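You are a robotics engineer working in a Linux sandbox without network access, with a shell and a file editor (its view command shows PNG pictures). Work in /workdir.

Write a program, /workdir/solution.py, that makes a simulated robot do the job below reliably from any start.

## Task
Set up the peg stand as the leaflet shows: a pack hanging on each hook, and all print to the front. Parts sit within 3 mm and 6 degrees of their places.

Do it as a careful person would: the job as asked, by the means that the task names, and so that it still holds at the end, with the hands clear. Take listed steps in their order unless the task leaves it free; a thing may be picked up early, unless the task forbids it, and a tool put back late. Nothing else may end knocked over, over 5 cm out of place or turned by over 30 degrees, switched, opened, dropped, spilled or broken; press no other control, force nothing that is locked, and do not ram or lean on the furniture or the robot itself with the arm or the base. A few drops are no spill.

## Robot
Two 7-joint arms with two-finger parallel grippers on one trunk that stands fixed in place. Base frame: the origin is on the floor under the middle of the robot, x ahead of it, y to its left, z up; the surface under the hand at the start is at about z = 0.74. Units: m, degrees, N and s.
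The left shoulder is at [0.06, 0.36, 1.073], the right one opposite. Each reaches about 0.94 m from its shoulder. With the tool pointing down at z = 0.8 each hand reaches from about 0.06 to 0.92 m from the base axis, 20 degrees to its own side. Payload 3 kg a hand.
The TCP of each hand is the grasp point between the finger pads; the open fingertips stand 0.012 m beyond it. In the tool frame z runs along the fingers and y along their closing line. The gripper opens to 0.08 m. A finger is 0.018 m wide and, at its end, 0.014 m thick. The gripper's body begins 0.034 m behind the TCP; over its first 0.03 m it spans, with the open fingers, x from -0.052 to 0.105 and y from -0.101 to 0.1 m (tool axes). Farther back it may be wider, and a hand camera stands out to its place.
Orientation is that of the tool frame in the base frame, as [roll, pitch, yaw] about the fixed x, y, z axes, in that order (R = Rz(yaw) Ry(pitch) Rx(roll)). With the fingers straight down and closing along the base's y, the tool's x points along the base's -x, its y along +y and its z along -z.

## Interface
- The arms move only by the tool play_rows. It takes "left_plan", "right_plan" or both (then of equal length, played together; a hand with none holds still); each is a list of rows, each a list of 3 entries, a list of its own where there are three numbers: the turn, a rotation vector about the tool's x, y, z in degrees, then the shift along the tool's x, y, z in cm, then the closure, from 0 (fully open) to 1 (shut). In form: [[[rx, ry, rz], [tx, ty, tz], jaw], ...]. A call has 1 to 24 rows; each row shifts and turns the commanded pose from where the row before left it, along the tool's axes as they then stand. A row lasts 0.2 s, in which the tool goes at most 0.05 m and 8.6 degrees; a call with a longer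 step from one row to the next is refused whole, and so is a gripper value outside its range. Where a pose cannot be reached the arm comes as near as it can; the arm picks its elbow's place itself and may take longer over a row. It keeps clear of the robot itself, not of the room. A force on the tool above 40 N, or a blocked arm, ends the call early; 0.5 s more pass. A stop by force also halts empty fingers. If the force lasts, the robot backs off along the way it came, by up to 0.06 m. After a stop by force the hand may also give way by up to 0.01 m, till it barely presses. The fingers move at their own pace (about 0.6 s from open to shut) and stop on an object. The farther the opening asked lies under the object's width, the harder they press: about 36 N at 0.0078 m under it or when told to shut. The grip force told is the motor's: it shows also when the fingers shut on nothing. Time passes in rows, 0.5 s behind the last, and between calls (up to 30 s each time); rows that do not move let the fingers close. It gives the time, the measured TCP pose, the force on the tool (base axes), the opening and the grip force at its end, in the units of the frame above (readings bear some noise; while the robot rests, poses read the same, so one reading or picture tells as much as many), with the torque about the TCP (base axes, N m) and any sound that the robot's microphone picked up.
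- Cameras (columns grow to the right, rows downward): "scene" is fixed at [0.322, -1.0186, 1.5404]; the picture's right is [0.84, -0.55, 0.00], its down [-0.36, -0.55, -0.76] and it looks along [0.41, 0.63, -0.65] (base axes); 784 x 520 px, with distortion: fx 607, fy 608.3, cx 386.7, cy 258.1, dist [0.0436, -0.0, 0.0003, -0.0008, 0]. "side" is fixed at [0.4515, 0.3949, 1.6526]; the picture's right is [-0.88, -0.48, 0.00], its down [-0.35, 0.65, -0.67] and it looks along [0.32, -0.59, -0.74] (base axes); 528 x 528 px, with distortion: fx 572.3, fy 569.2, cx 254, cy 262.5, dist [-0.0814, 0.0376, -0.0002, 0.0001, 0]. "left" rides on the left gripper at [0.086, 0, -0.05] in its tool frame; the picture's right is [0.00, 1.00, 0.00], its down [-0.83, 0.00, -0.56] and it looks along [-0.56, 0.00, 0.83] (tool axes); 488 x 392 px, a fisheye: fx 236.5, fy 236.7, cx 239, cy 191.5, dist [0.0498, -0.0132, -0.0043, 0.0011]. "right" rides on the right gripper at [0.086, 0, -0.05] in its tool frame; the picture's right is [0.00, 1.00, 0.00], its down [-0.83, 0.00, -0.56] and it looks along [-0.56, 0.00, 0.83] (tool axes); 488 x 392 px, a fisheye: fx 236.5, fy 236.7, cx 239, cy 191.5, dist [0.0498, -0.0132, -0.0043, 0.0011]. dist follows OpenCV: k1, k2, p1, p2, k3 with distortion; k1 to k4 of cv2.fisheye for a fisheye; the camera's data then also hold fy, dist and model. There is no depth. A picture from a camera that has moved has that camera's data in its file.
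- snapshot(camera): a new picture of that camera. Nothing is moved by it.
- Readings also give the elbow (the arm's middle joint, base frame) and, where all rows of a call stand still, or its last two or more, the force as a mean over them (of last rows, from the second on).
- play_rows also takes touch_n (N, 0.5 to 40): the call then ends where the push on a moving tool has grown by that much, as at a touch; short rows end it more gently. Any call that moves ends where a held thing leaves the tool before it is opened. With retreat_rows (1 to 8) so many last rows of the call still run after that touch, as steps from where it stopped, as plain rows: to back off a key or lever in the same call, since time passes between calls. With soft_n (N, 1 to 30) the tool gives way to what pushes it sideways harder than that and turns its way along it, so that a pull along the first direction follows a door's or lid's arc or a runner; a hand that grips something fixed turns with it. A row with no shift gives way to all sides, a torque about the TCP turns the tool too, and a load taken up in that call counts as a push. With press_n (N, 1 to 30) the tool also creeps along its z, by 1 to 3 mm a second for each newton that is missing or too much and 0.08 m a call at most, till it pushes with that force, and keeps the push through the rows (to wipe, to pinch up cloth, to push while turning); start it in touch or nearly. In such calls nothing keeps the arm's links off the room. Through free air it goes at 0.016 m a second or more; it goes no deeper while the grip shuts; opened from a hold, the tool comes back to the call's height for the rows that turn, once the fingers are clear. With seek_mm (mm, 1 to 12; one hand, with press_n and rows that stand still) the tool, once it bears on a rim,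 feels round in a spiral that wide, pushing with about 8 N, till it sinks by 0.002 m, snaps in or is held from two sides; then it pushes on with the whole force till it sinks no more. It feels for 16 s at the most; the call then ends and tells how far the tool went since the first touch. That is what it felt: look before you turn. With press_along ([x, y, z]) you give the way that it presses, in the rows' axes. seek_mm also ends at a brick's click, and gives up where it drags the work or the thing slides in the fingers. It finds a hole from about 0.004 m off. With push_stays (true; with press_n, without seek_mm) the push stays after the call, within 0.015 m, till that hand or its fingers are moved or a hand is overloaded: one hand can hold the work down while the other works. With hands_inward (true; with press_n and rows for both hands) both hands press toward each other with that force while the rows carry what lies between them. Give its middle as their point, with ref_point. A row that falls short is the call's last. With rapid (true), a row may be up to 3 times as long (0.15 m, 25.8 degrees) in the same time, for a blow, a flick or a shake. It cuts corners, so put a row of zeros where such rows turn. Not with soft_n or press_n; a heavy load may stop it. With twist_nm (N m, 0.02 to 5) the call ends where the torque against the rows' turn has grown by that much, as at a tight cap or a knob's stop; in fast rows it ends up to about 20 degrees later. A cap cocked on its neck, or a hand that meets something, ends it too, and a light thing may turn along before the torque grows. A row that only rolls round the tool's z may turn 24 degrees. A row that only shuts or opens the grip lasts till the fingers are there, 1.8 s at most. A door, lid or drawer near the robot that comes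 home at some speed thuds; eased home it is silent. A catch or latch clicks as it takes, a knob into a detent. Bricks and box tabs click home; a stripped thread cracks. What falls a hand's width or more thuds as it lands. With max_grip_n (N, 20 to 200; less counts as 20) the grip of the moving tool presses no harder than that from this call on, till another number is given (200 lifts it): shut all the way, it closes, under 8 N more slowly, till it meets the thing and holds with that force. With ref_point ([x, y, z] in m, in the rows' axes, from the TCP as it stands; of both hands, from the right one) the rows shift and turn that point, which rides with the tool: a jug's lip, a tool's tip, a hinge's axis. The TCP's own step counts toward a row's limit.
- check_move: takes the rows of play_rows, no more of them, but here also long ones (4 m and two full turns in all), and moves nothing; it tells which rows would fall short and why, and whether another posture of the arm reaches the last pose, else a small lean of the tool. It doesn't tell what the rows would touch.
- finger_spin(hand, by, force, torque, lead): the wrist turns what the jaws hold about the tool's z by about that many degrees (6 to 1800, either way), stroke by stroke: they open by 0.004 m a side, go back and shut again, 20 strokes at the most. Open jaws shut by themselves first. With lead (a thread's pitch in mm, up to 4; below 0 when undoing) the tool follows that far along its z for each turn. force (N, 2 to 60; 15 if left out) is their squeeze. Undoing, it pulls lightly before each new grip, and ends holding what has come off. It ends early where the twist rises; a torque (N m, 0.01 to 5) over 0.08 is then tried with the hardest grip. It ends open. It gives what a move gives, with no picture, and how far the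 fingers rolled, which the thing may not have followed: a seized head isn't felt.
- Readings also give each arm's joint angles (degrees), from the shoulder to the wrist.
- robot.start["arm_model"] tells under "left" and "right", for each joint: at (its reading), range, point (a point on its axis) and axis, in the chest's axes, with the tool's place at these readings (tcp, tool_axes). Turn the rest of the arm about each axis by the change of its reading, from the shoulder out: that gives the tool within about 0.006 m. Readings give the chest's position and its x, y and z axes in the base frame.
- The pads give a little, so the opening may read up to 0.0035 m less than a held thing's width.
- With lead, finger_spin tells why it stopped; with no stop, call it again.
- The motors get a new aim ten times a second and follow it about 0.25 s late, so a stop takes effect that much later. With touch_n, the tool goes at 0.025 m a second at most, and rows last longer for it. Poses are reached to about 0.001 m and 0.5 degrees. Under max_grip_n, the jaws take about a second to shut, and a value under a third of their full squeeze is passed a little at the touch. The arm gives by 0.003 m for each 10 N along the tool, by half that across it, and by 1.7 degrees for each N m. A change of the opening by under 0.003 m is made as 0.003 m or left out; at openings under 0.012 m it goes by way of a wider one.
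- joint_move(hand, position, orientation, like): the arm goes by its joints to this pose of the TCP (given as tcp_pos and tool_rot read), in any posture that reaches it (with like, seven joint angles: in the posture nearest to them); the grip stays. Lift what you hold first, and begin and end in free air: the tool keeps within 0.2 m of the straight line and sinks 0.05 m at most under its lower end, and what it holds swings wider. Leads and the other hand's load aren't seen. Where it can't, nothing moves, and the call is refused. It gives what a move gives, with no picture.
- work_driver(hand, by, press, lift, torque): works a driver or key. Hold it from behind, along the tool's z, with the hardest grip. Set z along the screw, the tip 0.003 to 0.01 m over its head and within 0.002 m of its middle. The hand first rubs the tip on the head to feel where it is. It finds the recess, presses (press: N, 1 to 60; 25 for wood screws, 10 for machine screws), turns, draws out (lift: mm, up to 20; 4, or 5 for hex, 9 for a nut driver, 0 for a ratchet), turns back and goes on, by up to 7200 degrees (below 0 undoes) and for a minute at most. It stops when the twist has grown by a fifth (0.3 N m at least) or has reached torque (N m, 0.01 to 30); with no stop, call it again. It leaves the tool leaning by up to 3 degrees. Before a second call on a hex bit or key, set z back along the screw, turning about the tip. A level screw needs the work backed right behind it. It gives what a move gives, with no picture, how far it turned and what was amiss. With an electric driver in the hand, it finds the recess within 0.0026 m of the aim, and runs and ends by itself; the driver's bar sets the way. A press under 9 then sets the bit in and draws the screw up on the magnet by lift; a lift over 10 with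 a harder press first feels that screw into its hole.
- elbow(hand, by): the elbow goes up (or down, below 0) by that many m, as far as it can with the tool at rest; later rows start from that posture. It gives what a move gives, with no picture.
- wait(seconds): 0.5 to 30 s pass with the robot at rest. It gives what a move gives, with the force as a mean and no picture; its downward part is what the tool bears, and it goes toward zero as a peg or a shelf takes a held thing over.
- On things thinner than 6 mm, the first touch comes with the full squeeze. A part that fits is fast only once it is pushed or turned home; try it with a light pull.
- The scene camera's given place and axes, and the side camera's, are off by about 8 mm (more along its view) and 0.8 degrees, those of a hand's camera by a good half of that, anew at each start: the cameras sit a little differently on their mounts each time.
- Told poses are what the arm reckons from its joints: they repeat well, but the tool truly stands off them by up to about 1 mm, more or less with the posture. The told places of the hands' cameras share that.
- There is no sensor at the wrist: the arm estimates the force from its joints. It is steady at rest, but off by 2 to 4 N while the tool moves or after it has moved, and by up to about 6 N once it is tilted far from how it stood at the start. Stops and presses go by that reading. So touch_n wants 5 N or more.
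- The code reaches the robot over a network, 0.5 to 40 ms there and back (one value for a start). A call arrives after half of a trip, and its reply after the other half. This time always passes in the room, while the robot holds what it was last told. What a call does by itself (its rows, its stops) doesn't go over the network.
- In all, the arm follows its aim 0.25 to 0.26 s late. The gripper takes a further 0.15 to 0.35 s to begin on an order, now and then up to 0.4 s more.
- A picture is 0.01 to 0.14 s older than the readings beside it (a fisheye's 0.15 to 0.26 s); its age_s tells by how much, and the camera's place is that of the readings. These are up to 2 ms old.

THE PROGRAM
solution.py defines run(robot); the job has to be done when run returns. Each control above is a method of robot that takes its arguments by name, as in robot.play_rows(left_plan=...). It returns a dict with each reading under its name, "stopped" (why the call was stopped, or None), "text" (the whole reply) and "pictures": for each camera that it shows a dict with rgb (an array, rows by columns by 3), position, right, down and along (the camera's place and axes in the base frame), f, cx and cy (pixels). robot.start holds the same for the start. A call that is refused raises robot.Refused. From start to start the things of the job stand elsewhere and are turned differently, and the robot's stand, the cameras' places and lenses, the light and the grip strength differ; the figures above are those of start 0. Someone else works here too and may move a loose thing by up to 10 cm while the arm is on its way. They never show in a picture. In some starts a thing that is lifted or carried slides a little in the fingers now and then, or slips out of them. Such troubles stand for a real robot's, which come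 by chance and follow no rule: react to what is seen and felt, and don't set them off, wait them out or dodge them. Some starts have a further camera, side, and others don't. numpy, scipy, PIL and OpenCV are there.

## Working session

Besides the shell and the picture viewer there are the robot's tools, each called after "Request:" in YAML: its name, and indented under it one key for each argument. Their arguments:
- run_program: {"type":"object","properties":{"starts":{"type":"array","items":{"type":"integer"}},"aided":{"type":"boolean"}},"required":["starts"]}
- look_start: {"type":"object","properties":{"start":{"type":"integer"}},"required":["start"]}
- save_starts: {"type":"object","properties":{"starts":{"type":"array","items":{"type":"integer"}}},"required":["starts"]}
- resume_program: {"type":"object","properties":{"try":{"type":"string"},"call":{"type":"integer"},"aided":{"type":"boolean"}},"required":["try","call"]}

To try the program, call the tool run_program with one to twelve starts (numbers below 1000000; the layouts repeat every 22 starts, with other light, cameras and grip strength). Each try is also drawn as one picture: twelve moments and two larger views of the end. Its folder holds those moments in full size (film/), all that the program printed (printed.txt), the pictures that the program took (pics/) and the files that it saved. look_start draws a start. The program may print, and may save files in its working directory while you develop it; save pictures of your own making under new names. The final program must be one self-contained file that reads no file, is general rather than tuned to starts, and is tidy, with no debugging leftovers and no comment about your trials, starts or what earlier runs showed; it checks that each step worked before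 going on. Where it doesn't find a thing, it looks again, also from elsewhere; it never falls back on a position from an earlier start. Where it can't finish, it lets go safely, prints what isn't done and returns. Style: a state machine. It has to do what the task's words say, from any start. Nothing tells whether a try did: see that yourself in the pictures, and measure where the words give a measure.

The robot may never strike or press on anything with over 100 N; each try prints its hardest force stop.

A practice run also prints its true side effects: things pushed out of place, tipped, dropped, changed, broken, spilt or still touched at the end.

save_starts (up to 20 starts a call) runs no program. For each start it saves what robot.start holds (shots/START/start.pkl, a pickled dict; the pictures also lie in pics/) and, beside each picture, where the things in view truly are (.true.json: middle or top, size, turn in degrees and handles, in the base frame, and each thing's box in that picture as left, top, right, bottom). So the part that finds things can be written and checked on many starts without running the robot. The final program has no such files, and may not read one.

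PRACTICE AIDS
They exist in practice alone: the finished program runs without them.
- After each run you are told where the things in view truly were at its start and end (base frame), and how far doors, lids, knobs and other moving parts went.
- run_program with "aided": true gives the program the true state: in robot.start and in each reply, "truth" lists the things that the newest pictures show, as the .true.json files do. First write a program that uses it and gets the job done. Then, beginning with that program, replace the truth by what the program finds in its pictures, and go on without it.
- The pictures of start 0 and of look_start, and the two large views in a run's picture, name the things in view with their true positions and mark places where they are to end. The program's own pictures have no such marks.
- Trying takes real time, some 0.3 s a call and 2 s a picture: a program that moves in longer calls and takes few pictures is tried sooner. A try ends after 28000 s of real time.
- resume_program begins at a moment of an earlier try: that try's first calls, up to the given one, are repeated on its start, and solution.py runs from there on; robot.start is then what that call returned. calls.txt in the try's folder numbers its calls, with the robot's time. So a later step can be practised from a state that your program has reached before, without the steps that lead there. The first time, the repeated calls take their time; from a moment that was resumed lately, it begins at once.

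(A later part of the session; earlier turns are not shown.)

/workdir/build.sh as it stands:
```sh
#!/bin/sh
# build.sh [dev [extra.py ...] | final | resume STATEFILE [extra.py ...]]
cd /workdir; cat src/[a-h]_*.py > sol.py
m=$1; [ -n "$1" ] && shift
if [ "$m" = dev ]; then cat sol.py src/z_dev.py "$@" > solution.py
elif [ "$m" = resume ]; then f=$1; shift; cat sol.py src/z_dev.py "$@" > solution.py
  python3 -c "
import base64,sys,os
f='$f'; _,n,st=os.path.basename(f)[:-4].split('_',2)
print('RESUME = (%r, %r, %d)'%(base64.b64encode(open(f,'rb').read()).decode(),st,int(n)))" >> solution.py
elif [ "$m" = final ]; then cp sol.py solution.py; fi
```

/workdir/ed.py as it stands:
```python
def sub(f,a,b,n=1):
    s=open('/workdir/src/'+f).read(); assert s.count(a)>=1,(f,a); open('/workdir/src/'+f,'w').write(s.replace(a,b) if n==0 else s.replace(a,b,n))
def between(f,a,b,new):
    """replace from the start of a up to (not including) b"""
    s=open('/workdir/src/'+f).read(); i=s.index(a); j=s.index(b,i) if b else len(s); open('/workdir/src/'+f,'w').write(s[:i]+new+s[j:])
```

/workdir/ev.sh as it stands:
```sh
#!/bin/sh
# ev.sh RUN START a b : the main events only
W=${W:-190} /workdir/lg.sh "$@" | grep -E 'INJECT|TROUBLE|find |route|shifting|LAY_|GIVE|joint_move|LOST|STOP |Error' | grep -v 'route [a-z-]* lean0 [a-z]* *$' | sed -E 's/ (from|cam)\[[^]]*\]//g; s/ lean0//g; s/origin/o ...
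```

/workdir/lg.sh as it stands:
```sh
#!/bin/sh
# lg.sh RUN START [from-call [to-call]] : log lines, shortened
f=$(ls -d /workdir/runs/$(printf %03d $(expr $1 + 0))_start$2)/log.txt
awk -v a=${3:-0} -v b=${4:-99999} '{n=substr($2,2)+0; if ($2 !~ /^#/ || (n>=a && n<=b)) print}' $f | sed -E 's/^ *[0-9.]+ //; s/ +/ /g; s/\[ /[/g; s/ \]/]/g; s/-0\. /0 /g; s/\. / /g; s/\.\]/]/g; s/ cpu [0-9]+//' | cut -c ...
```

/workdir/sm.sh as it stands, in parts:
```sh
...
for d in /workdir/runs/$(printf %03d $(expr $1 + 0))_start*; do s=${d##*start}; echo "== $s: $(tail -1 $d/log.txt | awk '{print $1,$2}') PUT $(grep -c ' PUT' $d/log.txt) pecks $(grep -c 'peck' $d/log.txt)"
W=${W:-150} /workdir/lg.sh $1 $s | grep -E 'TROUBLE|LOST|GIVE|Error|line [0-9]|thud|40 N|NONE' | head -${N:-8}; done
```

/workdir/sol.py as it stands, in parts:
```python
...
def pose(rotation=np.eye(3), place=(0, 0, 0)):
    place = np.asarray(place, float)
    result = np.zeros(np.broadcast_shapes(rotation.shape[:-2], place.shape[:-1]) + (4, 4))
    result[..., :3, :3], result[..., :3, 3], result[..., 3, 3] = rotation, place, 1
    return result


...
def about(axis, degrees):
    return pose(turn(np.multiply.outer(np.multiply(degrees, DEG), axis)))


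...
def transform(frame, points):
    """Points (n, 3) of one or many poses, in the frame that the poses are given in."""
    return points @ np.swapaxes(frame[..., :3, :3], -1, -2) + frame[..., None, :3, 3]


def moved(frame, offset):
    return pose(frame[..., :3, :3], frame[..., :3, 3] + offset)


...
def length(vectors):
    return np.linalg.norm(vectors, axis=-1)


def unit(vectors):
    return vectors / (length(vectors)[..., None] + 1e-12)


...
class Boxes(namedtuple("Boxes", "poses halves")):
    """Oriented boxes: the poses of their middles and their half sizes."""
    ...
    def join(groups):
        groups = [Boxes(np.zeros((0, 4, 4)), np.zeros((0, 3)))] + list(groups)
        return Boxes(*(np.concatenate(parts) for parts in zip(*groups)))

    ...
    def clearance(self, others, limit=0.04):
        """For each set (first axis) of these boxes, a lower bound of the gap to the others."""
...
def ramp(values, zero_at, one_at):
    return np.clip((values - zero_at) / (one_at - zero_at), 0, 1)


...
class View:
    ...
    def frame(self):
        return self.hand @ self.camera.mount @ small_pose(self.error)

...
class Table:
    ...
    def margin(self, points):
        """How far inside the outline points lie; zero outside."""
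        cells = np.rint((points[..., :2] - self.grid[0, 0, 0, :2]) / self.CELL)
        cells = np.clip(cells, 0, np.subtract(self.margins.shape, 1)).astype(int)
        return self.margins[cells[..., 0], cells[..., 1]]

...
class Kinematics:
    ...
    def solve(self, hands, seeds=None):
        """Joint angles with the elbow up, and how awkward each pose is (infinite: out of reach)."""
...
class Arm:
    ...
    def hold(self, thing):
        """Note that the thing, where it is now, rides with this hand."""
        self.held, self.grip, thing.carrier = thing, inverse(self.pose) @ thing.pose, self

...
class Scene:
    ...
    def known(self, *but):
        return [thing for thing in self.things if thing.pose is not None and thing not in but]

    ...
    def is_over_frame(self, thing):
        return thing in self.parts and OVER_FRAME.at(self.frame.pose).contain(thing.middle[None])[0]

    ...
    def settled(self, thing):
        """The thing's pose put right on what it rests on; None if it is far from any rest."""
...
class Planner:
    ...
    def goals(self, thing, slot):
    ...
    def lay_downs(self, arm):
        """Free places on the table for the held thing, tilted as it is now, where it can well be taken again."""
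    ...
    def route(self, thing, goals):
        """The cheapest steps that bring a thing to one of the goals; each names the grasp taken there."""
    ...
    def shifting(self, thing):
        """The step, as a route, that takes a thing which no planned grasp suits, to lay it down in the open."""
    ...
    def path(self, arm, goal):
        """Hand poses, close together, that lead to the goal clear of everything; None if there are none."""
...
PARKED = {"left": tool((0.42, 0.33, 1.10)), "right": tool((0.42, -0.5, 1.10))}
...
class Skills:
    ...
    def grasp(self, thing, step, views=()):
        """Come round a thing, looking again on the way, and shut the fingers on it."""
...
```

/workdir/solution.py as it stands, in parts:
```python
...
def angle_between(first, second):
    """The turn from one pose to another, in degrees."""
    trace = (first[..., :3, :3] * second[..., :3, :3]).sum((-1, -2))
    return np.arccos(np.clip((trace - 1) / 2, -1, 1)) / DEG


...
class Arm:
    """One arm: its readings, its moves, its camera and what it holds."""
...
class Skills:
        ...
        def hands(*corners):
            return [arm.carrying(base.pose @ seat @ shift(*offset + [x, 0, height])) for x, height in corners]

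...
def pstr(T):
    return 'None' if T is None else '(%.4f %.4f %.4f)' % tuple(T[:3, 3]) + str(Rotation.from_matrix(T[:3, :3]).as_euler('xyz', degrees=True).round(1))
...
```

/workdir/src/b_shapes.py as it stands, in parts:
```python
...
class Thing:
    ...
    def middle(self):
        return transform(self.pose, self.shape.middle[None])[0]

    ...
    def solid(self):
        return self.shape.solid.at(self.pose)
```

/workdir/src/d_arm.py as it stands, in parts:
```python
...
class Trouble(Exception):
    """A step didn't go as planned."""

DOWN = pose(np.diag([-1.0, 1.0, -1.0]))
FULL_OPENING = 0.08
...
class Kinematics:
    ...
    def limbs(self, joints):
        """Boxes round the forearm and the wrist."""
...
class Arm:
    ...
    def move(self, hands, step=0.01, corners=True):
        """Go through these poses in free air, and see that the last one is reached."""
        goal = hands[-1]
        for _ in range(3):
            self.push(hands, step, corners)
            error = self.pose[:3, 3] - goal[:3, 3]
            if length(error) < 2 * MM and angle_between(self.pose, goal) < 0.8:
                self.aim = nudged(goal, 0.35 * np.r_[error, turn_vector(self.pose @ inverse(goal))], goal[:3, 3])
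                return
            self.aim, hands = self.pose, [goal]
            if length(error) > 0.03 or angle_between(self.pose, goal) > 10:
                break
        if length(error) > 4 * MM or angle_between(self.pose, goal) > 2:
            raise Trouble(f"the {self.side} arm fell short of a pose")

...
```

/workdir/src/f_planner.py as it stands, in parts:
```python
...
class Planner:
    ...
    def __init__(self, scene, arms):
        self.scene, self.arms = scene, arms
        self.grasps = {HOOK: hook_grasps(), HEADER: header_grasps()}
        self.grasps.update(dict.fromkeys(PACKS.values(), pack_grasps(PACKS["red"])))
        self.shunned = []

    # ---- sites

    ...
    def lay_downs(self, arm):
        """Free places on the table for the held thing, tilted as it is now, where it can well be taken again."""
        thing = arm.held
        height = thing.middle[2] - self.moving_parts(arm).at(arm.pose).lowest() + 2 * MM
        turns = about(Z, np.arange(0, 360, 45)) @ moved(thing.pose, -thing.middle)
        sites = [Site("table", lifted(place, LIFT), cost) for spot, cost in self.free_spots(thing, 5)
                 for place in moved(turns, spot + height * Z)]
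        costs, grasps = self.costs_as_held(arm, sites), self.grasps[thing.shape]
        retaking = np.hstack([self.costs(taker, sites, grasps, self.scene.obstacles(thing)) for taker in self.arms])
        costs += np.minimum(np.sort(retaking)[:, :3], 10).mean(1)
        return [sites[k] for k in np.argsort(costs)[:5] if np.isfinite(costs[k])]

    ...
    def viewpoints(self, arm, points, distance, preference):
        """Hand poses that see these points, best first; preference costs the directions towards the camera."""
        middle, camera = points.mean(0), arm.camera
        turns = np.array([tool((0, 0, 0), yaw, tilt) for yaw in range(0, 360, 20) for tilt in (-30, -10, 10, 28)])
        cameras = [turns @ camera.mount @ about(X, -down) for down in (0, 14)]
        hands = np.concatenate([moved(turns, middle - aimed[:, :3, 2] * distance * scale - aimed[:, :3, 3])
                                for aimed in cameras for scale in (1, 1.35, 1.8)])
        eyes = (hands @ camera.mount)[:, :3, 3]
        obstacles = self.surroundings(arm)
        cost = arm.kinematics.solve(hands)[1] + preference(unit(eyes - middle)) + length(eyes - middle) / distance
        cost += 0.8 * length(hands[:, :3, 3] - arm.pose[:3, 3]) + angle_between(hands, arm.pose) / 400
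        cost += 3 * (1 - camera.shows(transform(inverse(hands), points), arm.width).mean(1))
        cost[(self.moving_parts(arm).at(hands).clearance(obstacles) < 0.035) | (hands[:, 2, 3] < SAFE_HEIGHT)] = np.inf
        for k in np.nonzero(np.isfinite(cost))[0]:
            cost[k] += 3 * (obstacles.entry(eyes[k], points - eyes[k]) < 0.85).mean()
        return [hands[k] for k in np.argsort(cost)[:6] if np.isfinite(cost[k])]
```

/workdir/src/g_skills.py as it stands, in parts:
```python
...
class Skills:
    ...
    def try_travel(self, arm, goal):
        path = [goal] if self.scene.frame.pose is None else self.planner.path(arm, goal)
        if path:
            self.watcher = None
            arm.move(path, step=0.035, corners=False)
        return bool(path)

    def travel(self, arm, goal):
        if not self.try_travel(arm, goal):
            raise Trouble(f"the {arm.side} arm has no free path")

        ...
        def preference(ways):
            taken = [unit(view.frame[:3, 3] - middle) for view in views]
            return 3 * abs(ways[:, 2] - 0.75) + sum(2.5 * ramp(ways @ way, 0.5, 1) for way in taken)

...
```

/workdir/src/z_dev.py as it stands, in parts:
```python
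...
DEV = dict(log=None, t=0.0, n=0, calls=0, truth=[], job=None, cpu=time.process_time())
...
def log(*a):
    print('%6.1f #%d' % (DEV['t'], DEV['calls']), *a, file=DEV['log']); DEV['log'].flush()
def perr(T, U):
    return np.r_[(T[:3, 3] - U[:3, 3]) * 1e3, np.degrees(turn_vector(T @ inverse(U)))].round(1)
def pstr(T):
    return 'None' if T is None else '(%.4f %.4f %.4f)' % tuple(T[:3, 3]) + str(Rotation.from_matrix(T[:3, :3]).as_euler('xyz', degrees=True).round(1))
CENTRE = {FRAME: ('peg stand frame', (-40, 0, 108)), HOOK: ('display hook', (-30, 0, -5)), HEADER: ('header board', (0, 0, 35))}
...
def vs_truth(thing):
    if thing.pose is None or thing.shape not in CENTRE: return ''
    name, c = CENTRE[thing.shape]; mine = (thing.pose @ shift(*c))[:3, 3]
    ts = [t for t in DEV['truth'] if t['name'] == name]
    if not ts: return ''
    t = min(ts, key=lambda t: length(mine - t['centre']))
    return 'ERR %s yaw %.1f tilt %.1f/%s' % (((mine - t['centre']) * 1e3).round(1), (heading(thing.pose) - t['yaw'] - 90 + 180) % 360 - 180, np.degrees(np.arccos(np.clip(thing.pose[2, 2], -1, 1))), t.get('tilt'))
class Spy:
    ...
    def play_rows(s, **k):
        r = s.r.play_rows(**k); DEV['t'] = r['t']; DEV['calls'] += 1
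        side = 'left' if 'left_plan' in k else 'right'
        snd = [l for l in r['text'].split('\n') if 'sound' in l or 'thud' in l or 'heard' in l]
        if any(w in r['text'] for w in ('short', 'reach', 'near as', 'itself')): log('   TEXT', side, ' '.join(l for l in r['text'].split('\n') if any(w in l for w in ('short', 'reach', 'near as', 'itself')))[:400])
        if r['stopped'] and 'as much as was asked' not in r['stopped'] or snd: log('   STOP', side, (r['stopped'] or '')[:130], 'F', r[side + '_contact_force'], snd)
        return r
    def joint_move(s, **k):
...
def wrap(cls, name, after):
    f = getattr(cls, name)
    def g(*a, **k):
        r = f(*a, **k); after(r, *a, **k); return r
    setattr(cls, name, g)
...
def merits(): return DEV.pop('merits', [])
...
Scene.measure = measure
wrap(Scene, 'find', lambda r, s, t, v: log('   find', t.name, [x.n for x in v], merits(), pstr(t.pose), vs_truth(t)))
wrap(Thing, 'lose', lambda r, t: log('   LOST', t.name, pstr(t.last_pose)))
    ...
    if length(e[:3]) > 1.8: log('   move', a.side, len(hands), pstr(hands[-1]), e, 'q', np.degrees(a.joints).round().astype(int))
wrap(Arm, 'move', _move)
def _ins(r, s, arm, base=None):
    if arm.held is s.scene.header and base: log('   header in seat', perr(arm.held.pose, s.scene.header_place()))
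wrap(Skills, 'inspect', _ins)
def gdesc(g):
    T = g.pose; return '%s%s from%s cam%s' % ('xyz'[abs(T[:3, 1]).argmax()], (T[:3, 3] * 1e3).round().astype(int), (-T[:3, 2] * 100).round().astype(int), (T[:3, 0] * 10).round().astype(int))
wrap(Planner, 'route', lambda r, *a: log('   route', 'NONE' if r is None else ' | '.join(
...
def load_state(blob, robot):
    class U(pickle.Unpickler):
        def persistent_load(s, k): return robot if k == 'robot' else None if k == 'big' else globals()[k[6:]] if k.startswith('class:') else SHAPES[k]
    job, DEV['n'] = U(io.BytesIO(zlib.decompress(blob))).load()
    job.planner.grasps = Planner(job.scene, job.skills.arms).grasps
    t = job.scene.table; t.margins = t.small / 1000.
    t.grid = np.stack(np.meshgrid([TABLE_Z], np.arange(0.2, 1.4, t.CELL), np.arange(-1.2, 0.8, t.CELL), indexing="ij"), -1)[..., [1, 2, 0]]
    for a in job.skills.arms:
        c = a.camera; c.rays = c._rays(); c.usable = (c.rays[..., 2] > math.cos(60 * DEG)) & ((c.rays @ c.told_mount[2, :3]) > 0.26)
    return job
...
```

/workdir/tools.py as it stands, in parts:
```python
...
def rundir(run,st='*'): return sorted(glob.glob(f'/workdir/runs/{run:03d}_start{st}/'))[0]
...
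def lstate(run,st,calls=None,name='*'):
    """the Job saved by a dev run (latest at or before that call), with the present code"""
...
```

```bash
cd /workdir && cat > t_fall3.py <<'EOF'
"""t_fall3.py kind seed n : things in random rests on the table/base; route, else shift + lay aside + route"""
import sys; sys.path.insert(0,'/workdir')
from tools import *
import time
kind=sys.argv[1]; rng=np.random.default_rng(int(sys.argv[2])); N=int(sys.argv[3]); C={}
def jobfor(run,st,slot):
    if (run,st,slot) not in C:
        for f in sorted(glob.glob(rundir(run,st)+'state_*_plan.bin')):
            S,job=lstate(run,st,int(f.split('state_')[1][:4]),'plan')
            if kind in job.task.thing.name and job.task.slot==slot and not job.task.thing.carrier: break
        C[run,st,slot]=S,job
    return C[run,st,slot]
n={}
def desc(r): return '-'.join(s.site.kind[:4]+s.arm.side[0] for s in r)
for k in range(N):
    run,st=[(16,'1'),(16,'2'),(17,'12'),(17,'9')][rng.integers(4)]; slot=None if kind=='header' else int(rng.integers(3))
    S,job=jobfor(run,st,slot); S.DEV['job']=job; S.DEV['log']=open('/dev/null','w'); th=job.task.thing; sc=job.scene; pl=job.planner
    for arm in job.skills.arms: arm.pose=S.PARKED[arm.side]; arm.joints=arm.kinematics.solve(arm.pose[None])[0][0]; arm.held=None
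    th.carrier=None; F=sc.frame.pose[:3,3]
    while True:
        ri=rng.integers(len(th.shape.rests)); p=F+[rng.uniform(-.27,.06),rng.uniform(-.3,.42),0]
        P=S.about(S.Z,rng.uniform(0,360))@th.shape.rests[ri]; mid=S.transform(P,th.shape.middle[None])[0]
        ok=False
        for z in (S.TABLE_Z+.0003,S.TABLE_Z+.0125):
            th.pose=S.moved(P,np.r_[p[:2]-mid[:2],z]); g=th.solid.clearance(S.Boxes.join(t.solid for t in sc.known(th)))[0]
            if g>0 and (z<S.TABLE_Z+.005 or g<.002 and sc.is_over_frame(th)): ok=True; break
        if ok and sc.table.margin(th.middle)>.02 and not (kind=='hook' and ri==0): break
    t=time.time(); txt='%d %s:%s slot %s rest %d rel %s'%(k,run,st,slot,ri,((th.middle-F)*1e3).round()[:2]); res=''
    for rounds in range(3):
        r=pl.route(th,pl.goals(*job.task))
        if r: res+='route'; txt+=' '+desc(r); break
        d=pl.shifting(th)
        if not d: res+='NONE'; break
        d=d[0]; arm=d.arm; arm.grasp=d.grasp; arm.width=d.grasp.width; th.pose=d.site.way[-1]; arm.pose=th.pose@d.grasp.pose; arm.hold(th)
        L=pl.lay_downs(arm); arm.held=th.carrier=None; arm.pose=S.PARKED[arm.side]; arm.width=.08
        if not L: res+='NOLAY'; break
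        th.pose=S.moved(L[0].way[0],-.002*S.Z); th.pose=sc.settled(th) if sc.settled(th) is not None else th.pose; res+='shift-'; txt+=' shift%s w%.0f->%s'%(arm.side[0],d.grasp.width*1e3,th.middle[:2].round(2))
    n[res]=n.get(res,0)+1; print(txt,res,'%.0fs'%(time.time()-t),flush=True)
print(n)
EOF
python3 t_fall3.py hook 1 30 > tmp/f1.txt 2>&1 & python3 t_fall3.py hook 2 30 > tmp/f2.txt 2>&1; wait; cut -c1-150 tmp/f1.txt tmp/f2.txt
```

```text
0 16:2 slot 1 rest 3 rel [-222.  383.] origr-tablr-rackr-barr route 9s
1 17:9 slot 2 rest 2 rel [ 3. -5.] shiftr w20->[0.6 0.3] origr-rackr-barr shift-route 11s
2 16:1 slot 0 rest 4 rel [-92. -63.] shiftr w18->[ 0.6 -0.5] origr-tablr-rackr-barr shift-route 12s
devsol:2240: UserWarning: Gimbal lock detected. Setting third angle to zero since it is not possible to uniquely determine all angles.
3 17:9 slot 0 rest 1 rel [-120. -203.] origr-handl-rackr-barr route 10s
4 17:9 slot 0 rest 2 rel [-22. -98.] NONE 1s
5 16:2 slot 0 rest 4 rel [-217.  398.] origr-rackr-barr route 1s
6 16:2 slot 0 rest 3 rel [-257.   81.] origr-rackr-barr route 1s
7 17:9 slot 1 rest 4 rel [ 7. 67.] NONE 1s
8 16:2 slot 2 rest 3 rel [-221.  290.] origr-barr route 0s
9 17:9 slot 2 rest 1 rel [-180. -295.] shiftr w21->[ 0.6 -0.5] origr-handl-handr-tablr-barr shift-route 32s
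10 16:2 slot 0 rest 3 rel [  6. -97.] NONE 1s
11 17:12 slot 1 rest 4 rel [  48. -192.] NONE 1s
12 17:9 slot 1 rest 4 rel [-131.  124.] origr-tablr-rackr-barr route 9s
13 16:2 slot 2 rest 2 rel [  3. 338.] shiftr w2->[0.6 0.2] origr-rackr-barr shift-route 11s
14 17:9 slot 0 rest 2 rel [-268. -111.] origr-handl-rackr-barr route 13s
15 16:2 slot 1 rest 2 rel [-128.  324.] shiftr w2->[0.6 0.2] origr-rackr-barr shift-route 12s
16 17:12 slot 0 rest 4 rel [-157.   91.] origr-rackr-barr route 1s
17 17:9 slot 2 rest 1 rel [-18. 202.] shiftr w31->[ 0.6 -0.2] origr-handl-handr-tablr-barr shift-route 31s
18 16:1 slot 1 rest 2 rel [  7. 223.] shiftr w2->[ 0.6 -0.5] origr-rackr-barr shift-route 11s
19 16:2 slot 1 rest 2 rel [-234. -154.] origr-tablr-rackr-barr route 11s
20 16:2 slot 0 rest 4 rel [ -9. 247.] shiftr w37->[0.6 0.2] origr-handl-rackr-barr shift-route 13s
21 17:9 slot 1 rest 4 rel [-42.  60.] shiftr w51->[ 0.6 -0.5] origr-tablr-rackr-barr shift-route 11s
22 16:1 slot 1 rest 2 rel [-226.   64.] origr-handl-handr-barr route 13s
23 16:1 slot 2 rest 1 rel [-16.  78.] NONE 1s
24 16:1 slot 2 rest 2 rel [-173.  310.] origr-handl-handr-barr route 9s
25 16:2 slot 2 rest 3 rel [-208.  -17.] origr-tablr-barr route 10s
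26 16:1 slot 2 rest 2 rel [ 52. 150.] NONE 1s
27 16:2 slot 1 rest 2 rel [-168.  -15.] shiftr w22->[0.6 0.2] origr-rackr-barr shift-route 13s
28 17:9 slot 0 rest 2 rel [-264.  -81.] origr-rackr-barr route 11s
29 17:9 slot 1 rest 3 rel [-150.  248.] origr-rackr-barr route 12s
{'route': 14, 'shift-route': 10, 'NONE': 6}
0 17:9 slot 0 rest 2 rel [-53. 105.] shiftr w2->[0.6 0.3] origr-rackr-barr shift-route 13s
devsol:2240: UserWarning: Gimbal lock detected. Setting third angle to zero since it is not possible to uniquely determine all angles.
1 16:2 slot 2 rest 2 rel [-49.   4.] origr-tablr-rackr-barr route 8s
2 17:9 slot 2 rest 4 rel [-141. -165.] origr-handl-handr-barr route 13s
3 17:12 slot 1 rest 4 rel [-236. -155.] origr-rackr-barr route 1s
4 17:12 slot 2 rest 2 rel [-57.  -7.] origr-rackr-barr route 8s
5 17:9 slot 2 rest 2 rel [14. 15.] NONE 1s
6 16:2 slot 1 rest 4 rel [ -97. -144.] origr-rackr-barr route 1s
7 17:12 slot 0 rest 3 rel [-143.  401.] shiftr w40->[ 0.7 -0.3] origr-handl-rackr-barr shift-route 12s
8 16:1 slot 2 rest 3 rel [-205. -176.] origr-tablr-handl-handr-rackr-barr route 31s
9 16:2 slot 2 rest 3 rel [-233. -286.] origr-barr route 0s
10 16:2 slot 0 rest 1 rel [-109.  147.] origr-handl-rackr-barr route 13s
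11 16:2 slot 1 rest 4 rel [-22. 114.] shiftr w37->[0.6 0.2] origr-handl-handr-tablr-barr shift-route 25s
12 16:1 slot 1 rest 2 rel [-195.  196.] origr-rackr-barr route 10s
13 17:9 slot 0 rest 1 rel [-165. -265.] origr-handl-rackr-barr route 10s
14 16:2 slot 2 rest 1 rel [ -97. -295.] shiftr w21->[0.6 0.2] shiftr w22->[0.6 0.2] shiftr w22->[0.6 0.2] shift-shift-shift- 45s
15 17:9 slot 0 rest 3 rel [-170.  142.] origr-tablr-rackr-barr route 15s
16 16:2 slot 2 rest 4 rel [  47. -257.] shiftr w38->[0.6 0.2] origr-handl-handr-barr shift-route 14s
17 17:9 slot 1 rest 4 rel [-249. -167.] origr-rackr-barr route 1s
18 17:9 slot 0 rest 1 rel [ 52. 143.] NONE 1s
19 16:1 slot 0 rest 1 rel [-65. -22.] NONE 2s
20 17:12 slot 2 rest 4 rel [ 21. 103.] NONE 0s
21 16:1 slot 1 rest 4 rel [-141.  110.] shiftr w27->[ 0.6 -0.5] origr-rackr-barr shift-route 3s
22 16:1 slot 2 rest 3 rel [-26. 400.] NONE 1s
23 16:1 slot 0 rest 2 rel [-173.  169.] origr-handl-handr-rackr-barr route 19s
24 16:2 slot 0 rest 2 rel [-27. 335.] shiftr w1->[0.6 0.1] origr-rackr-barr shift-route 13s
25 17:9 slot 0 rest 3 rel [-10. 224.] shiftr w50->[0.6 0.2] origr-handl-rackr-barr shift-route 14s
26 16:1 slot 2 rest 1 rel [ -34. -129.] shiftr w23->[ 0.6 -0.5] shiftr w21->[ 0.6 -0.5] shiftr w21->[ 0.6 -0.5] shift-shift-shift- 68s
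27 16:1 slot 2 rest 3 rel [-39. -96.] shiftr w50->[ 0.6 -0.5] origr-handl-handr-barr shift-route 14s
28 16:1 slot 0 rest 4 rel [-114. -169.] shiftr w1->[ 0.6 -0.5] origr-tablr-rackr-barr shift-route 10s
29 16:1 slot 1 rest 3 rel [-177.  401.] origr-handl-rackr-barr route 11s
{'shift-route': 9, 'route': 14, 'NONE': 5, 'shift-shift-shift-': 2}
```

```bash
cd /workdir && grep -n "retaking" src/f_planner.py && cat > tmp/e.py <<'EOF'
from ed import *
f='f_planner.py'
sub(f,'''        costs += np.minimum(np.sort(retaking)[:, :3], 10).mean(1)
''','''        costs += np.minimum(np.sort(retaking)[:, :3], 10).mean(1) + self.random.random(len(sites))
        costs += [2 * (angle_between(site.way[0], thing.pose) < 30) for site in sites]
''')
sub(f,'''        self.shunned = []
''','''        self.shunned = []
        self.random = np.random.default_rng(0)
''')
sub('z_dev.py','''    t = job.scene.table; t.margins''','''    job.planner.__dict__.setdefault('random', np.random.default_rng(0))
    for th in job.scene.things: th.__dict__.setdefault('is_dim', False)
    t = job.scene.table; t.margins''')
EOF
python3 tmp/e.py && cat > tmp/x.py <<'EOF'
def _at_plan(job):
    DEV['np'] = DEV.get('np', 0) + 1
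    if DEV['np'] > 1: raise SystemError('stop')
DEV['at_plan'] = _at_plan
_pl = Spy.play_rows
def _p(s, **k):
    r = _pl(s, **k); log('  RAW', {a: (len(b) if isinstance(b, list) else b) for a, b in k.items()}, r['text'][:700].replace('\n', ' | ')); return r
Spy.play_rows = _p
EOF
./build.sh resume runs/018_start18/state_0444_plan.bin tmp/x.py; tail -c 100 solution.py
```

```text
211:        retaking = np.hstack([self.costs(taker, sites, grasps, self.scene.obstacles(thing)) for taker in self.arms])
212:        costs += np.minimum(np.sort(retaking)[:, :3], 10).mean(1)
MtF4LdZBp2FFFW4l0COShTK7xB8+Y5ASPsZYrcrYQm4Vc2IHKaWOrWOKrdOMHoPIS3ez8IxlDv4fWZHAQg==', 'plan', 444)
```

Request:
resume_program:
  try: "018_start18"
  call: 444
  aided: true

```text
start 18: the program ran to its end; ended at 859 s after 30 calls; force stops 0; side effects: none; picture: runs/019_start18/film.png
truly, at the start (base frame, m): display hook middle [0.68, 0.165, 0.785], turned -90.0 degrees; pack of hair pins middle [0.692, -0.505, 0.793], turned 26.0 degrees; display hook middle [0.68, 0.1, 0.785], turned -90.0 degrees; pack of hair ties middle [0.747, -0.435, 0.793], turned 84.0 degrees; display hook middle [0.68, 0.035, 0.785], turned -90.0 degrees; pack of hair clips middle [0.581, -0.336, 0.793], turned -166.0 degrees; header board middle [0.845, 0.13, 0.781], turned -90.0 degrees; peg stand frame middle [0.76, -0.2, 0.848], turned -90.0 degrees
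truly, at the end (base frame, m): display hook middle [0.77, -0.199, 0.9], turned -90.0 degrees; pack of hair pins middle [0.692, -0.505, 0.793], turned 26.0 degrees; display hook middle [0.769, -0.285, 0.9], turned -90.0 degrees; pack of hair ties middle [0.747, -0.435, 0.793], turned 84.0 degrees; display hook middle [0.68, 0.1, 0.785], turned -90.0 degrees; pack of hair clips middle [0.58, -0.336, 0.793], turned -167.0 degrees; header board middle [0.845, 0.13, 0.781], turned -90.0 degrees; peg stand frame middle [0.76, -0.2, 0.848], turned -90.0 degrees
Traceback (most recent call last):
  File "solution.py", line 2286, in run
    job.run(State[RESUME[1].upper()])
    ~~~~~~~^^^^^^^^^^^^^^^^^^^^^^^^^^
  File "solution.py", line 2017, in run
    state = getattr(self, state.name.lower())()
  File "solution.py", line 2274, in g
    if name == 'plan' and DEV.get('at_plan'): DEV['at_plan'](job)
                                              ~~~~~~~~~~~~~~^^^^^
  File "solution.py", line 2295, in _at_plan
    if DEV['np'] > 1: raise SystemError('stop')
                      ^^^^^^^^^^^^^^^^^^^^^^^^^
SystemError: stop
```

```bash
cd /workdir && W=520 ./lg.sh 19 18 444 450 | head -14
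```

```text
#444 PLAN ('hook', 0)
#444 route rack lean0 right x[0 -6 21] from[0 -50 87] cam[0 9 5] | bar lean0 right 
#444 PUT ('hook', 0)
#445 RAW {'right_plan': 20} t: 830.2 | left_tcp_pos: [0.6209, 0.1195, 0.96] | left_tool_rot: [-133.6, -14.1, 165.3] | left_contact_force: [-3.2, 0.5, 0.0] | left_torque: [0.06, -0.37, -0.08] | left_gripper_width: 0.0192 | left_finger_force: 30.3 | left_joint angles: [35.6, 30.0, -29.4, 101.3, 58.6, 83.7, -26.0] | left_elbow: [0.2631, 0.2649, 1.3109] | right_tcp_pos: [0.4211, -0.5008, 1.0996] | right_tool_rot: [179.9, 0.0, -179.8] | right_contact_force: [1.4, 0.3, -1.1] | right_torque: [0.19, -0.02, -0.16] | right_g
#446 RAW {'left_plan': 9} t: 832.5 | left_tcp_pos: [0.707, 0.0999, 0.8542] | left_tool_rot: [-179.5, -19.9, 179.6] | left_contact_force: [-3.0, 1.0, 0.0] | left_torque: [-0.11, -0.22, -0.09] | left_gripper_width: 0.0192 | left_finger_force: 29.9 | left_joint angles: [40.0, 59.5, -33.9, 63.6, 34.5, 85.2, 5.7] | left_elbow: [0.325, 0.198, 1.174] | right_tcp_pos: [0.4212, -0.5003, 1.0997] | right_tool_rot: [179.9, 0.0, -179.7] | right_contact_force: [1.5, -0.4, -1.4] | right_torque: [0.27, -0.02, -0.1] | right_gripper
#447 RAW {'right_plan': 16} t: 836.4 | left_tcp_pos: [0.7068, 0.1003, 0.8538] | left_tool_rot: [-179.4, -20.0, 179.6] | left_contact_force: [-2.7, -1.0, -0.6] | left_torque: [0.18, -0.06, -0.27] | left_gripper_width: 0.0192 | left_finger_force: 30.2 | left_joint angles: [39.9, 59.5, -33.8, 63.7, 34.5, 85.2, 5.6] | left_elbow: [0.325, 0.198, 1.174] | right_tcp_pos: [0.6662, -0.1191, 0.9579] | right_tool_rot: [-179.9, 9.7, -99.8] | right_contact_force: [-1.4, 1.4, -1.4] | right_torque: [-0.03, -0.14, -0.21] | right_g
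#448 RAW {'left_plan': 1} t: 837.0 | left_tcp_pos: [0.707, 0.1005, 0.8536] | left_tool_rot: [-179.4, -20.0, 179.6] | left_contact_force: [-1.5, -1.3, 0.5] | left_mean force: [-1.82, -1.19, 0.31] | left_torque: [0.23, 0.08, -0.28] | left_gripper_width: 0.0192 | left_finger_force: 30.3 | left_joint angles: [40.0, 59.4, -33.8, 63.8, 34.5, 85.2, 5.6] | left_elbow: [0.3249, 0.198, 1.175] | right_tcp_pos: [0.6661, -0.1196, 0.9575] | right_tool_rot: [-179.9, 9.8, -99.9] | right_contact_force: [-0.6, 1.7, -1.2] | right_mea
#450 RAW {'right_plan': 1} t: 837.8 | left_tcp_pos: [0.707, 0.1006, 0.8536] | left_tool_rot: [-179.4, -20.0, 179.6] | left_contact_force: [-1.5, -1.2, 0.5] | left_mean force: [-1.55, -1.23, 0.44] | left_torque: [0.22, 0.09, -0.28] | left_gripper_width: 0.0192 | left_finger_force: 29.6 | left_joint angles: [40.0, 59.4, -33.8, 63.8, 34.5, 85.2, 5.6] | left_elbow: [0.3249, 0.198, 1.175] | right_tcp_pos: [0.6661, -0.1196, 0.9576] | right_tool_rot: [-179.9, 9.8, -99.9] | right_contact_force: [-0.7, 1.8, -1.1] | right_me
 File "solution.py", line 2286, in run
 job.run(State[RESUME[1].upper()])
 ~~~~~~~^^^^^^^^^^^^^^^^^^^^^^^^^^
 File "solution.py", line 2017, in run
 state = getattr(self, state.name.lower())()
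 File "solution.py", line 2274, in g
```

```bash
cd /workdir && cat > tmp/x2.py <<'EOF'
CHANCE = dict(hook=0, pack=0, header=0)
def _at_plan(job):
    DEV['np'] = DEV.get('np', 0) + 1
    if DEV['np'] > 1: raise SystemError('stop')
DEV['at_plan'] = _at_plan
_pl = Spy.play_rows
def _p(s, **k):
    r = _pl(s, **k); L = r['text'].split('\n'); log('  RAW', {a: (len(b) if isinstance(b, list) else b) for a, b in k.items()}, ' | '.join(l for l in L if not l.startswith(('left_', 'right_', 'chest')) or 'tcp_pos' in l or 'joint' in l or 'elbow' in l)); return r
Spy.play_rows = _p
_mv = Arm.move
def mv(a, hands, *x, **k): log('  MOVE', a.side, len(hands), pstr(hands[-1])); return _mv(a, hands, *x, **k)
Arm.move = mv
EOF
tail -1 solution.py > tmp/res.txt; cat runs/018_start18/solution.py tmp/x2.py tmp/res.txt > solution.py
```

```text
(no output)
```

Request:
resume_program:
  try: "018_start18"
  call: 444
  aided: true

```text
start 18: the program ran to its end; ended at 865 s after 36 calls; force stops 0; side effects: none; picture: runs/020_start18/film.png
truly, at the start (base frame, m): display hook middle [0.68, 0.165, 0.785], turned -90.0 degrees; pack of hair pins middle [0.692, -0.505, 0.793], turned 26.0 degrees; display hook middle [0.68, 0.1, 0.785], turned -90.0 degrees; pack of hair ties middle [0.747, -0.435, 0.793], turned 84.0 degrees; display hook middle [0.68, 0.035, 0.785], turned -90.0 degrees; pack of hair clips middle [0.581, -0.336, 0.793], turned -166.0 degrees; header board middle [0.845, 0.13, 0.781], turned -90.0 degrees; peg stand frame middle [0.76, -0.2, 0.848], turned -90.0 degrees
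truly, at the end (base frame, m): display hook middle [0.77, -0.199, 0.9], turned -90.0 degrees; pack of hair pins middle [0.692, -0.505, 0.793], turned 26.0 degrees; display hook middle [0.769, -0.285, 0.9], turned -90.0 degrees; pack of hair ties middle [0.747, -0.435, 0.793], turned 84.0 degrees; display hook middle [0.68, 0.1, 0.784], turned -90.0 degrees; pack of hair clips middle [0.58, -0.336, 0.793], turned -167.0 degrees; header board middle [0.845, 0.13, 0.781], turned -90.0 degrees; peg stand frame middle [0.76, -0.2, 0.848], turned -90.0 degrees
Traceback (most recent call last):
  File "solution.py", line 2249, in run
    job.run(State[RESUME[1].upper()])
    ~~~~~~~^^^^^^^^^^^^^^^^^^^^^^^^^^
  File "solution.py", line 1983, in run
    state = getattr(self, state.name.lower())()
  File "solution.py", line 2237, in g
    if name == 'plan' and DEV.get('at_plan'): DEV['at_plan'](job)
                                              ~~~~~~~~~~~~~~^^^^^
  File "solution.py", line 2294, in _at_plan
    if DEV['np'] > 1: raise SystemError('stop')
                      ^^^^^^^^^^^^^^^^^^^^^^^^^
SystemError: stop
```

```bash
cd /workdir && W=700 ./lg.sh 20 18 446 450 | head -12
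```

```text
#446 RAW {'right_plan': 1} t: 831.4 | left_tcp_pos: [0.6209, 0.1197, 0.96] | left_joint angles: [35.6, 30.0, -29.4, 101.3, 58.6, 83.7, -26.0] | left_elbow: [0.2631, 0.2649, 1.3109] | right_tcp_pos: [0.4201, -0.5004, 1.1002] | right_joint angles: [-31.2, -30.2, 8.8, 143.8, 4.9, 66.3, -25.7] | right_elbow: [-0.009, -0.3038, 1.387] | right joints allow a turn about the tool's z of: [200.0, -240.0]
#446 MOVE left 5 (0.7074 0.1006 0.8539)[-179.4 -19.9 179.5]
#447 RAW {'left_plan': 9} t: 833.8 | left_tcp_pos: [0.7076, 0.1004, 0.8536] | left_joint angles: [39.9, 59.4, -33.8, 63.8, 34.6, 85.0, 5.3] | left_elbow: [0.325, 0.198, 1.175] | right_tcp_pos: [0.4201, -0.5005, 1.1002] | right_joint angles: [-31.2, -30.2, 8.8, 143.8, 4.9, 66.3, -25.7] | right_elbow: [-0.009, -0.3038, 1.387] | left joints allow a turn about the tool's z of: [230.0, -120.0]
#447 MOVE right 19 (0.6316 -0.0269 0.9228)[180 28 -120]
#448 RAW {'right_plan': 19} t: 838.9 | left_tcp_pos: [0.7075, 0.1006, 0.8536] | left_joint angles: [40.0, 59.3, -33.8, 64.0, 34.6, 84.9, 5.3] | left_elbow: [0.325, 0.198, 1.175] | right_tcp_pos: [0.6315, -0.0285, 0.9229] | right_joint angles: [9.8, 24.3, 21.1, 118.9, 23.1, 15.5, -53.8] | right_elbow: [0.252, -0.297, 1.329] | right joints allow a turn about the tool's z of: [70.0, -50.0]
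#449 RAW {'left_plan': 1} t: 839.6 | left_tcp_pos: [0.7074, 0.1005, 0.8537] | left_joint angles: [40.0, 59.3, -33.8, 64.0, 34.6, 84.9, 5.3] | left_elbow: [0.325, 0.198, 1.175] | right_tcp_pos: [0.6314, -0.0287, 0.9226] | right_joint angles: [9.8, 24.4, 21.1, 118.9, 23.1, 15.5, -53.8] | right_elbow: [0.252, -0.297, 1.329] | left joints allow a turn about the tool's z of: [230.0, -120.0]
 File "solution.py", line 2249, in run
 job.run(State[RESUME[1].upper()])
 ~~~~~~~^^^^^^^^^^^^^^^^^^^^^^^^^^
 File "solution.py", line 1983, in run
 state = getattr(self, state.name.lower())()
 File "solution.py", line 2237, in g
```

```bash
cd /workdir && cat > tmp/e.py <<'EOF'
from ed import *
sub('d_arm.py','''DOWN = pose(''','''class FellShort(Trouble):
    """The arm didn't get to a pose."""


DOWN = pose(''')
sub('d_arm.py','''raise Trouble(f"the {self.side} arm fell short of a pose")''','''raise FellShort(f"the {self.side} arm fell short of a pose")''')
between('g_skills.py','''        if path:
            self.watcher = None''','''    def travel(''','''        if not path:
            return False
        self.watcher = None
        try:
            arm.move(path, step=0.035, corners=False)
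        except FellShort:
            return False
        return True

''')
sub('g_skills.py','''has no free path")''','''can't get to where it is needed")''')
sub('f_planner.py','''        cost = arm.kinematics.solve(hands)[1] + preference(unit(eyes - middle)) + length(eyes - middle) / distance
''','''        joints, cost = arm.kinematics.solve(hands)
        cost += preference(unit(eyes - middle)) + length(eyes - middle) / distance
        cost += 2 * ramp(arm.kinematics.limbs(joints).clearance(arm.other.solid), 0.03, -0.01)
''')
sub('z_dev.py','''        if any(w in r['text'] for w in ('short', 'reach', 'near as', 'itself')): log('   TEXT', side, ' '.join(l for l in r['text'].split('\\n') if any(w in l for w in ('short', 'reach', 'near as', 'itself')))[:400])
''','')
sub('z_dev.py','''wrap(Arm, 'move', _move)''','''wrap(Arm, 'move', _move)
_mv = Arm.move
def mv(a, hands, *x, **k):
    try: return _mv(a, hands, *x, **k)
    except FellShort: log('   SHORT', a.side, pstr(hands[-1]), perr(a.pose, hands[-1]), 'q', np.degrees(a.joints).round(), 'other', pstr(a.other.pose)); raise
Arm.move = mv''')
sub('z_dev.py','''def pstr(T):
''','''import warnings; warnings.filterwarnings('ignore', 'Gimbal')
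def pstr(T):
''')
sub('z_dev.py','''merits(), pstr(t.pose), vs_truth(t)))''','''sorted(merits())[::-1][:3], 'DIM' if t.is_dim and r else '', pstr(t.pose), vs_truth(t)))''')
EOF
python3 tmp/e.py && sed -i 's/TROUBLE|find /TROUBLE|SHORT|find /' ev.sh && sed -i 's/TROUBLE|LOST/TROUBLE|SHORT|INJECT|LOST/' sm.sh && ./build.sh && python3 t_survey.py 22 23 24 25 26 27 && cat > tmp/x.py <<'EOF'
CHANCE = dict(hook=0.15, pack=0.6, header=1.0); SEED = 1
EOF
./build.sh dev src/x_inject.py tmp/x.py
```

```text
22 fram 0.7/0.0 leaf 0.8/0.4 head 1.5/0.3 red  0.8/0.3 blue 0.8/0.3 yell 1.9/0.3 hook 0.5/1.7 hook 0.8/0.8 hook 0.8/0.2 18.4
23 fram 1.1/0.1 head 1.8/0.3 red  0.6/0.5 blue 1.0/0.1 yell 0.7/0.3 hook 1.4/0.5 hook 1.5/0.3 hook 1.6/1.2 17.0
24 fram 0.7/0.1 leaf 1.2/0.5 head 1.2/0.3 red  0.9/0.7 blue 1.7/0.5 yell 0.5/0.3 hook 0.5/1.4 hook 0.3/0.5 hook 0.3/0.7 15.7
25 fram 0.8/0.1 leaf 1.4/0.4 head 1.4/0.2 red  1.2/0.6 blue 0.9/0.1 yell 1.4/0.3 hook 0.7/0.9 hook 0.6/0.5 hook 0.7/0.3 17.8
26 fram 0.6/0.0 leaf 1.4/0.4 head 1.1/0.1 red  0.8/0.2 blue 0.6/0.9 yell 0.7/0.6 hook 0.5/1.0 hook 0.3/0.9 hook 0.3/0.4 17.8
27 fram 1.1/0.0 leaf 2.2/0.3 head 1.2/0.2 red  1.4/0.3 blue 0.6/0.7 yell 1.3/0.8 hook 1.1/1.2 hook 1.0/1.3 hook 1.0/0.8 17.0
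```

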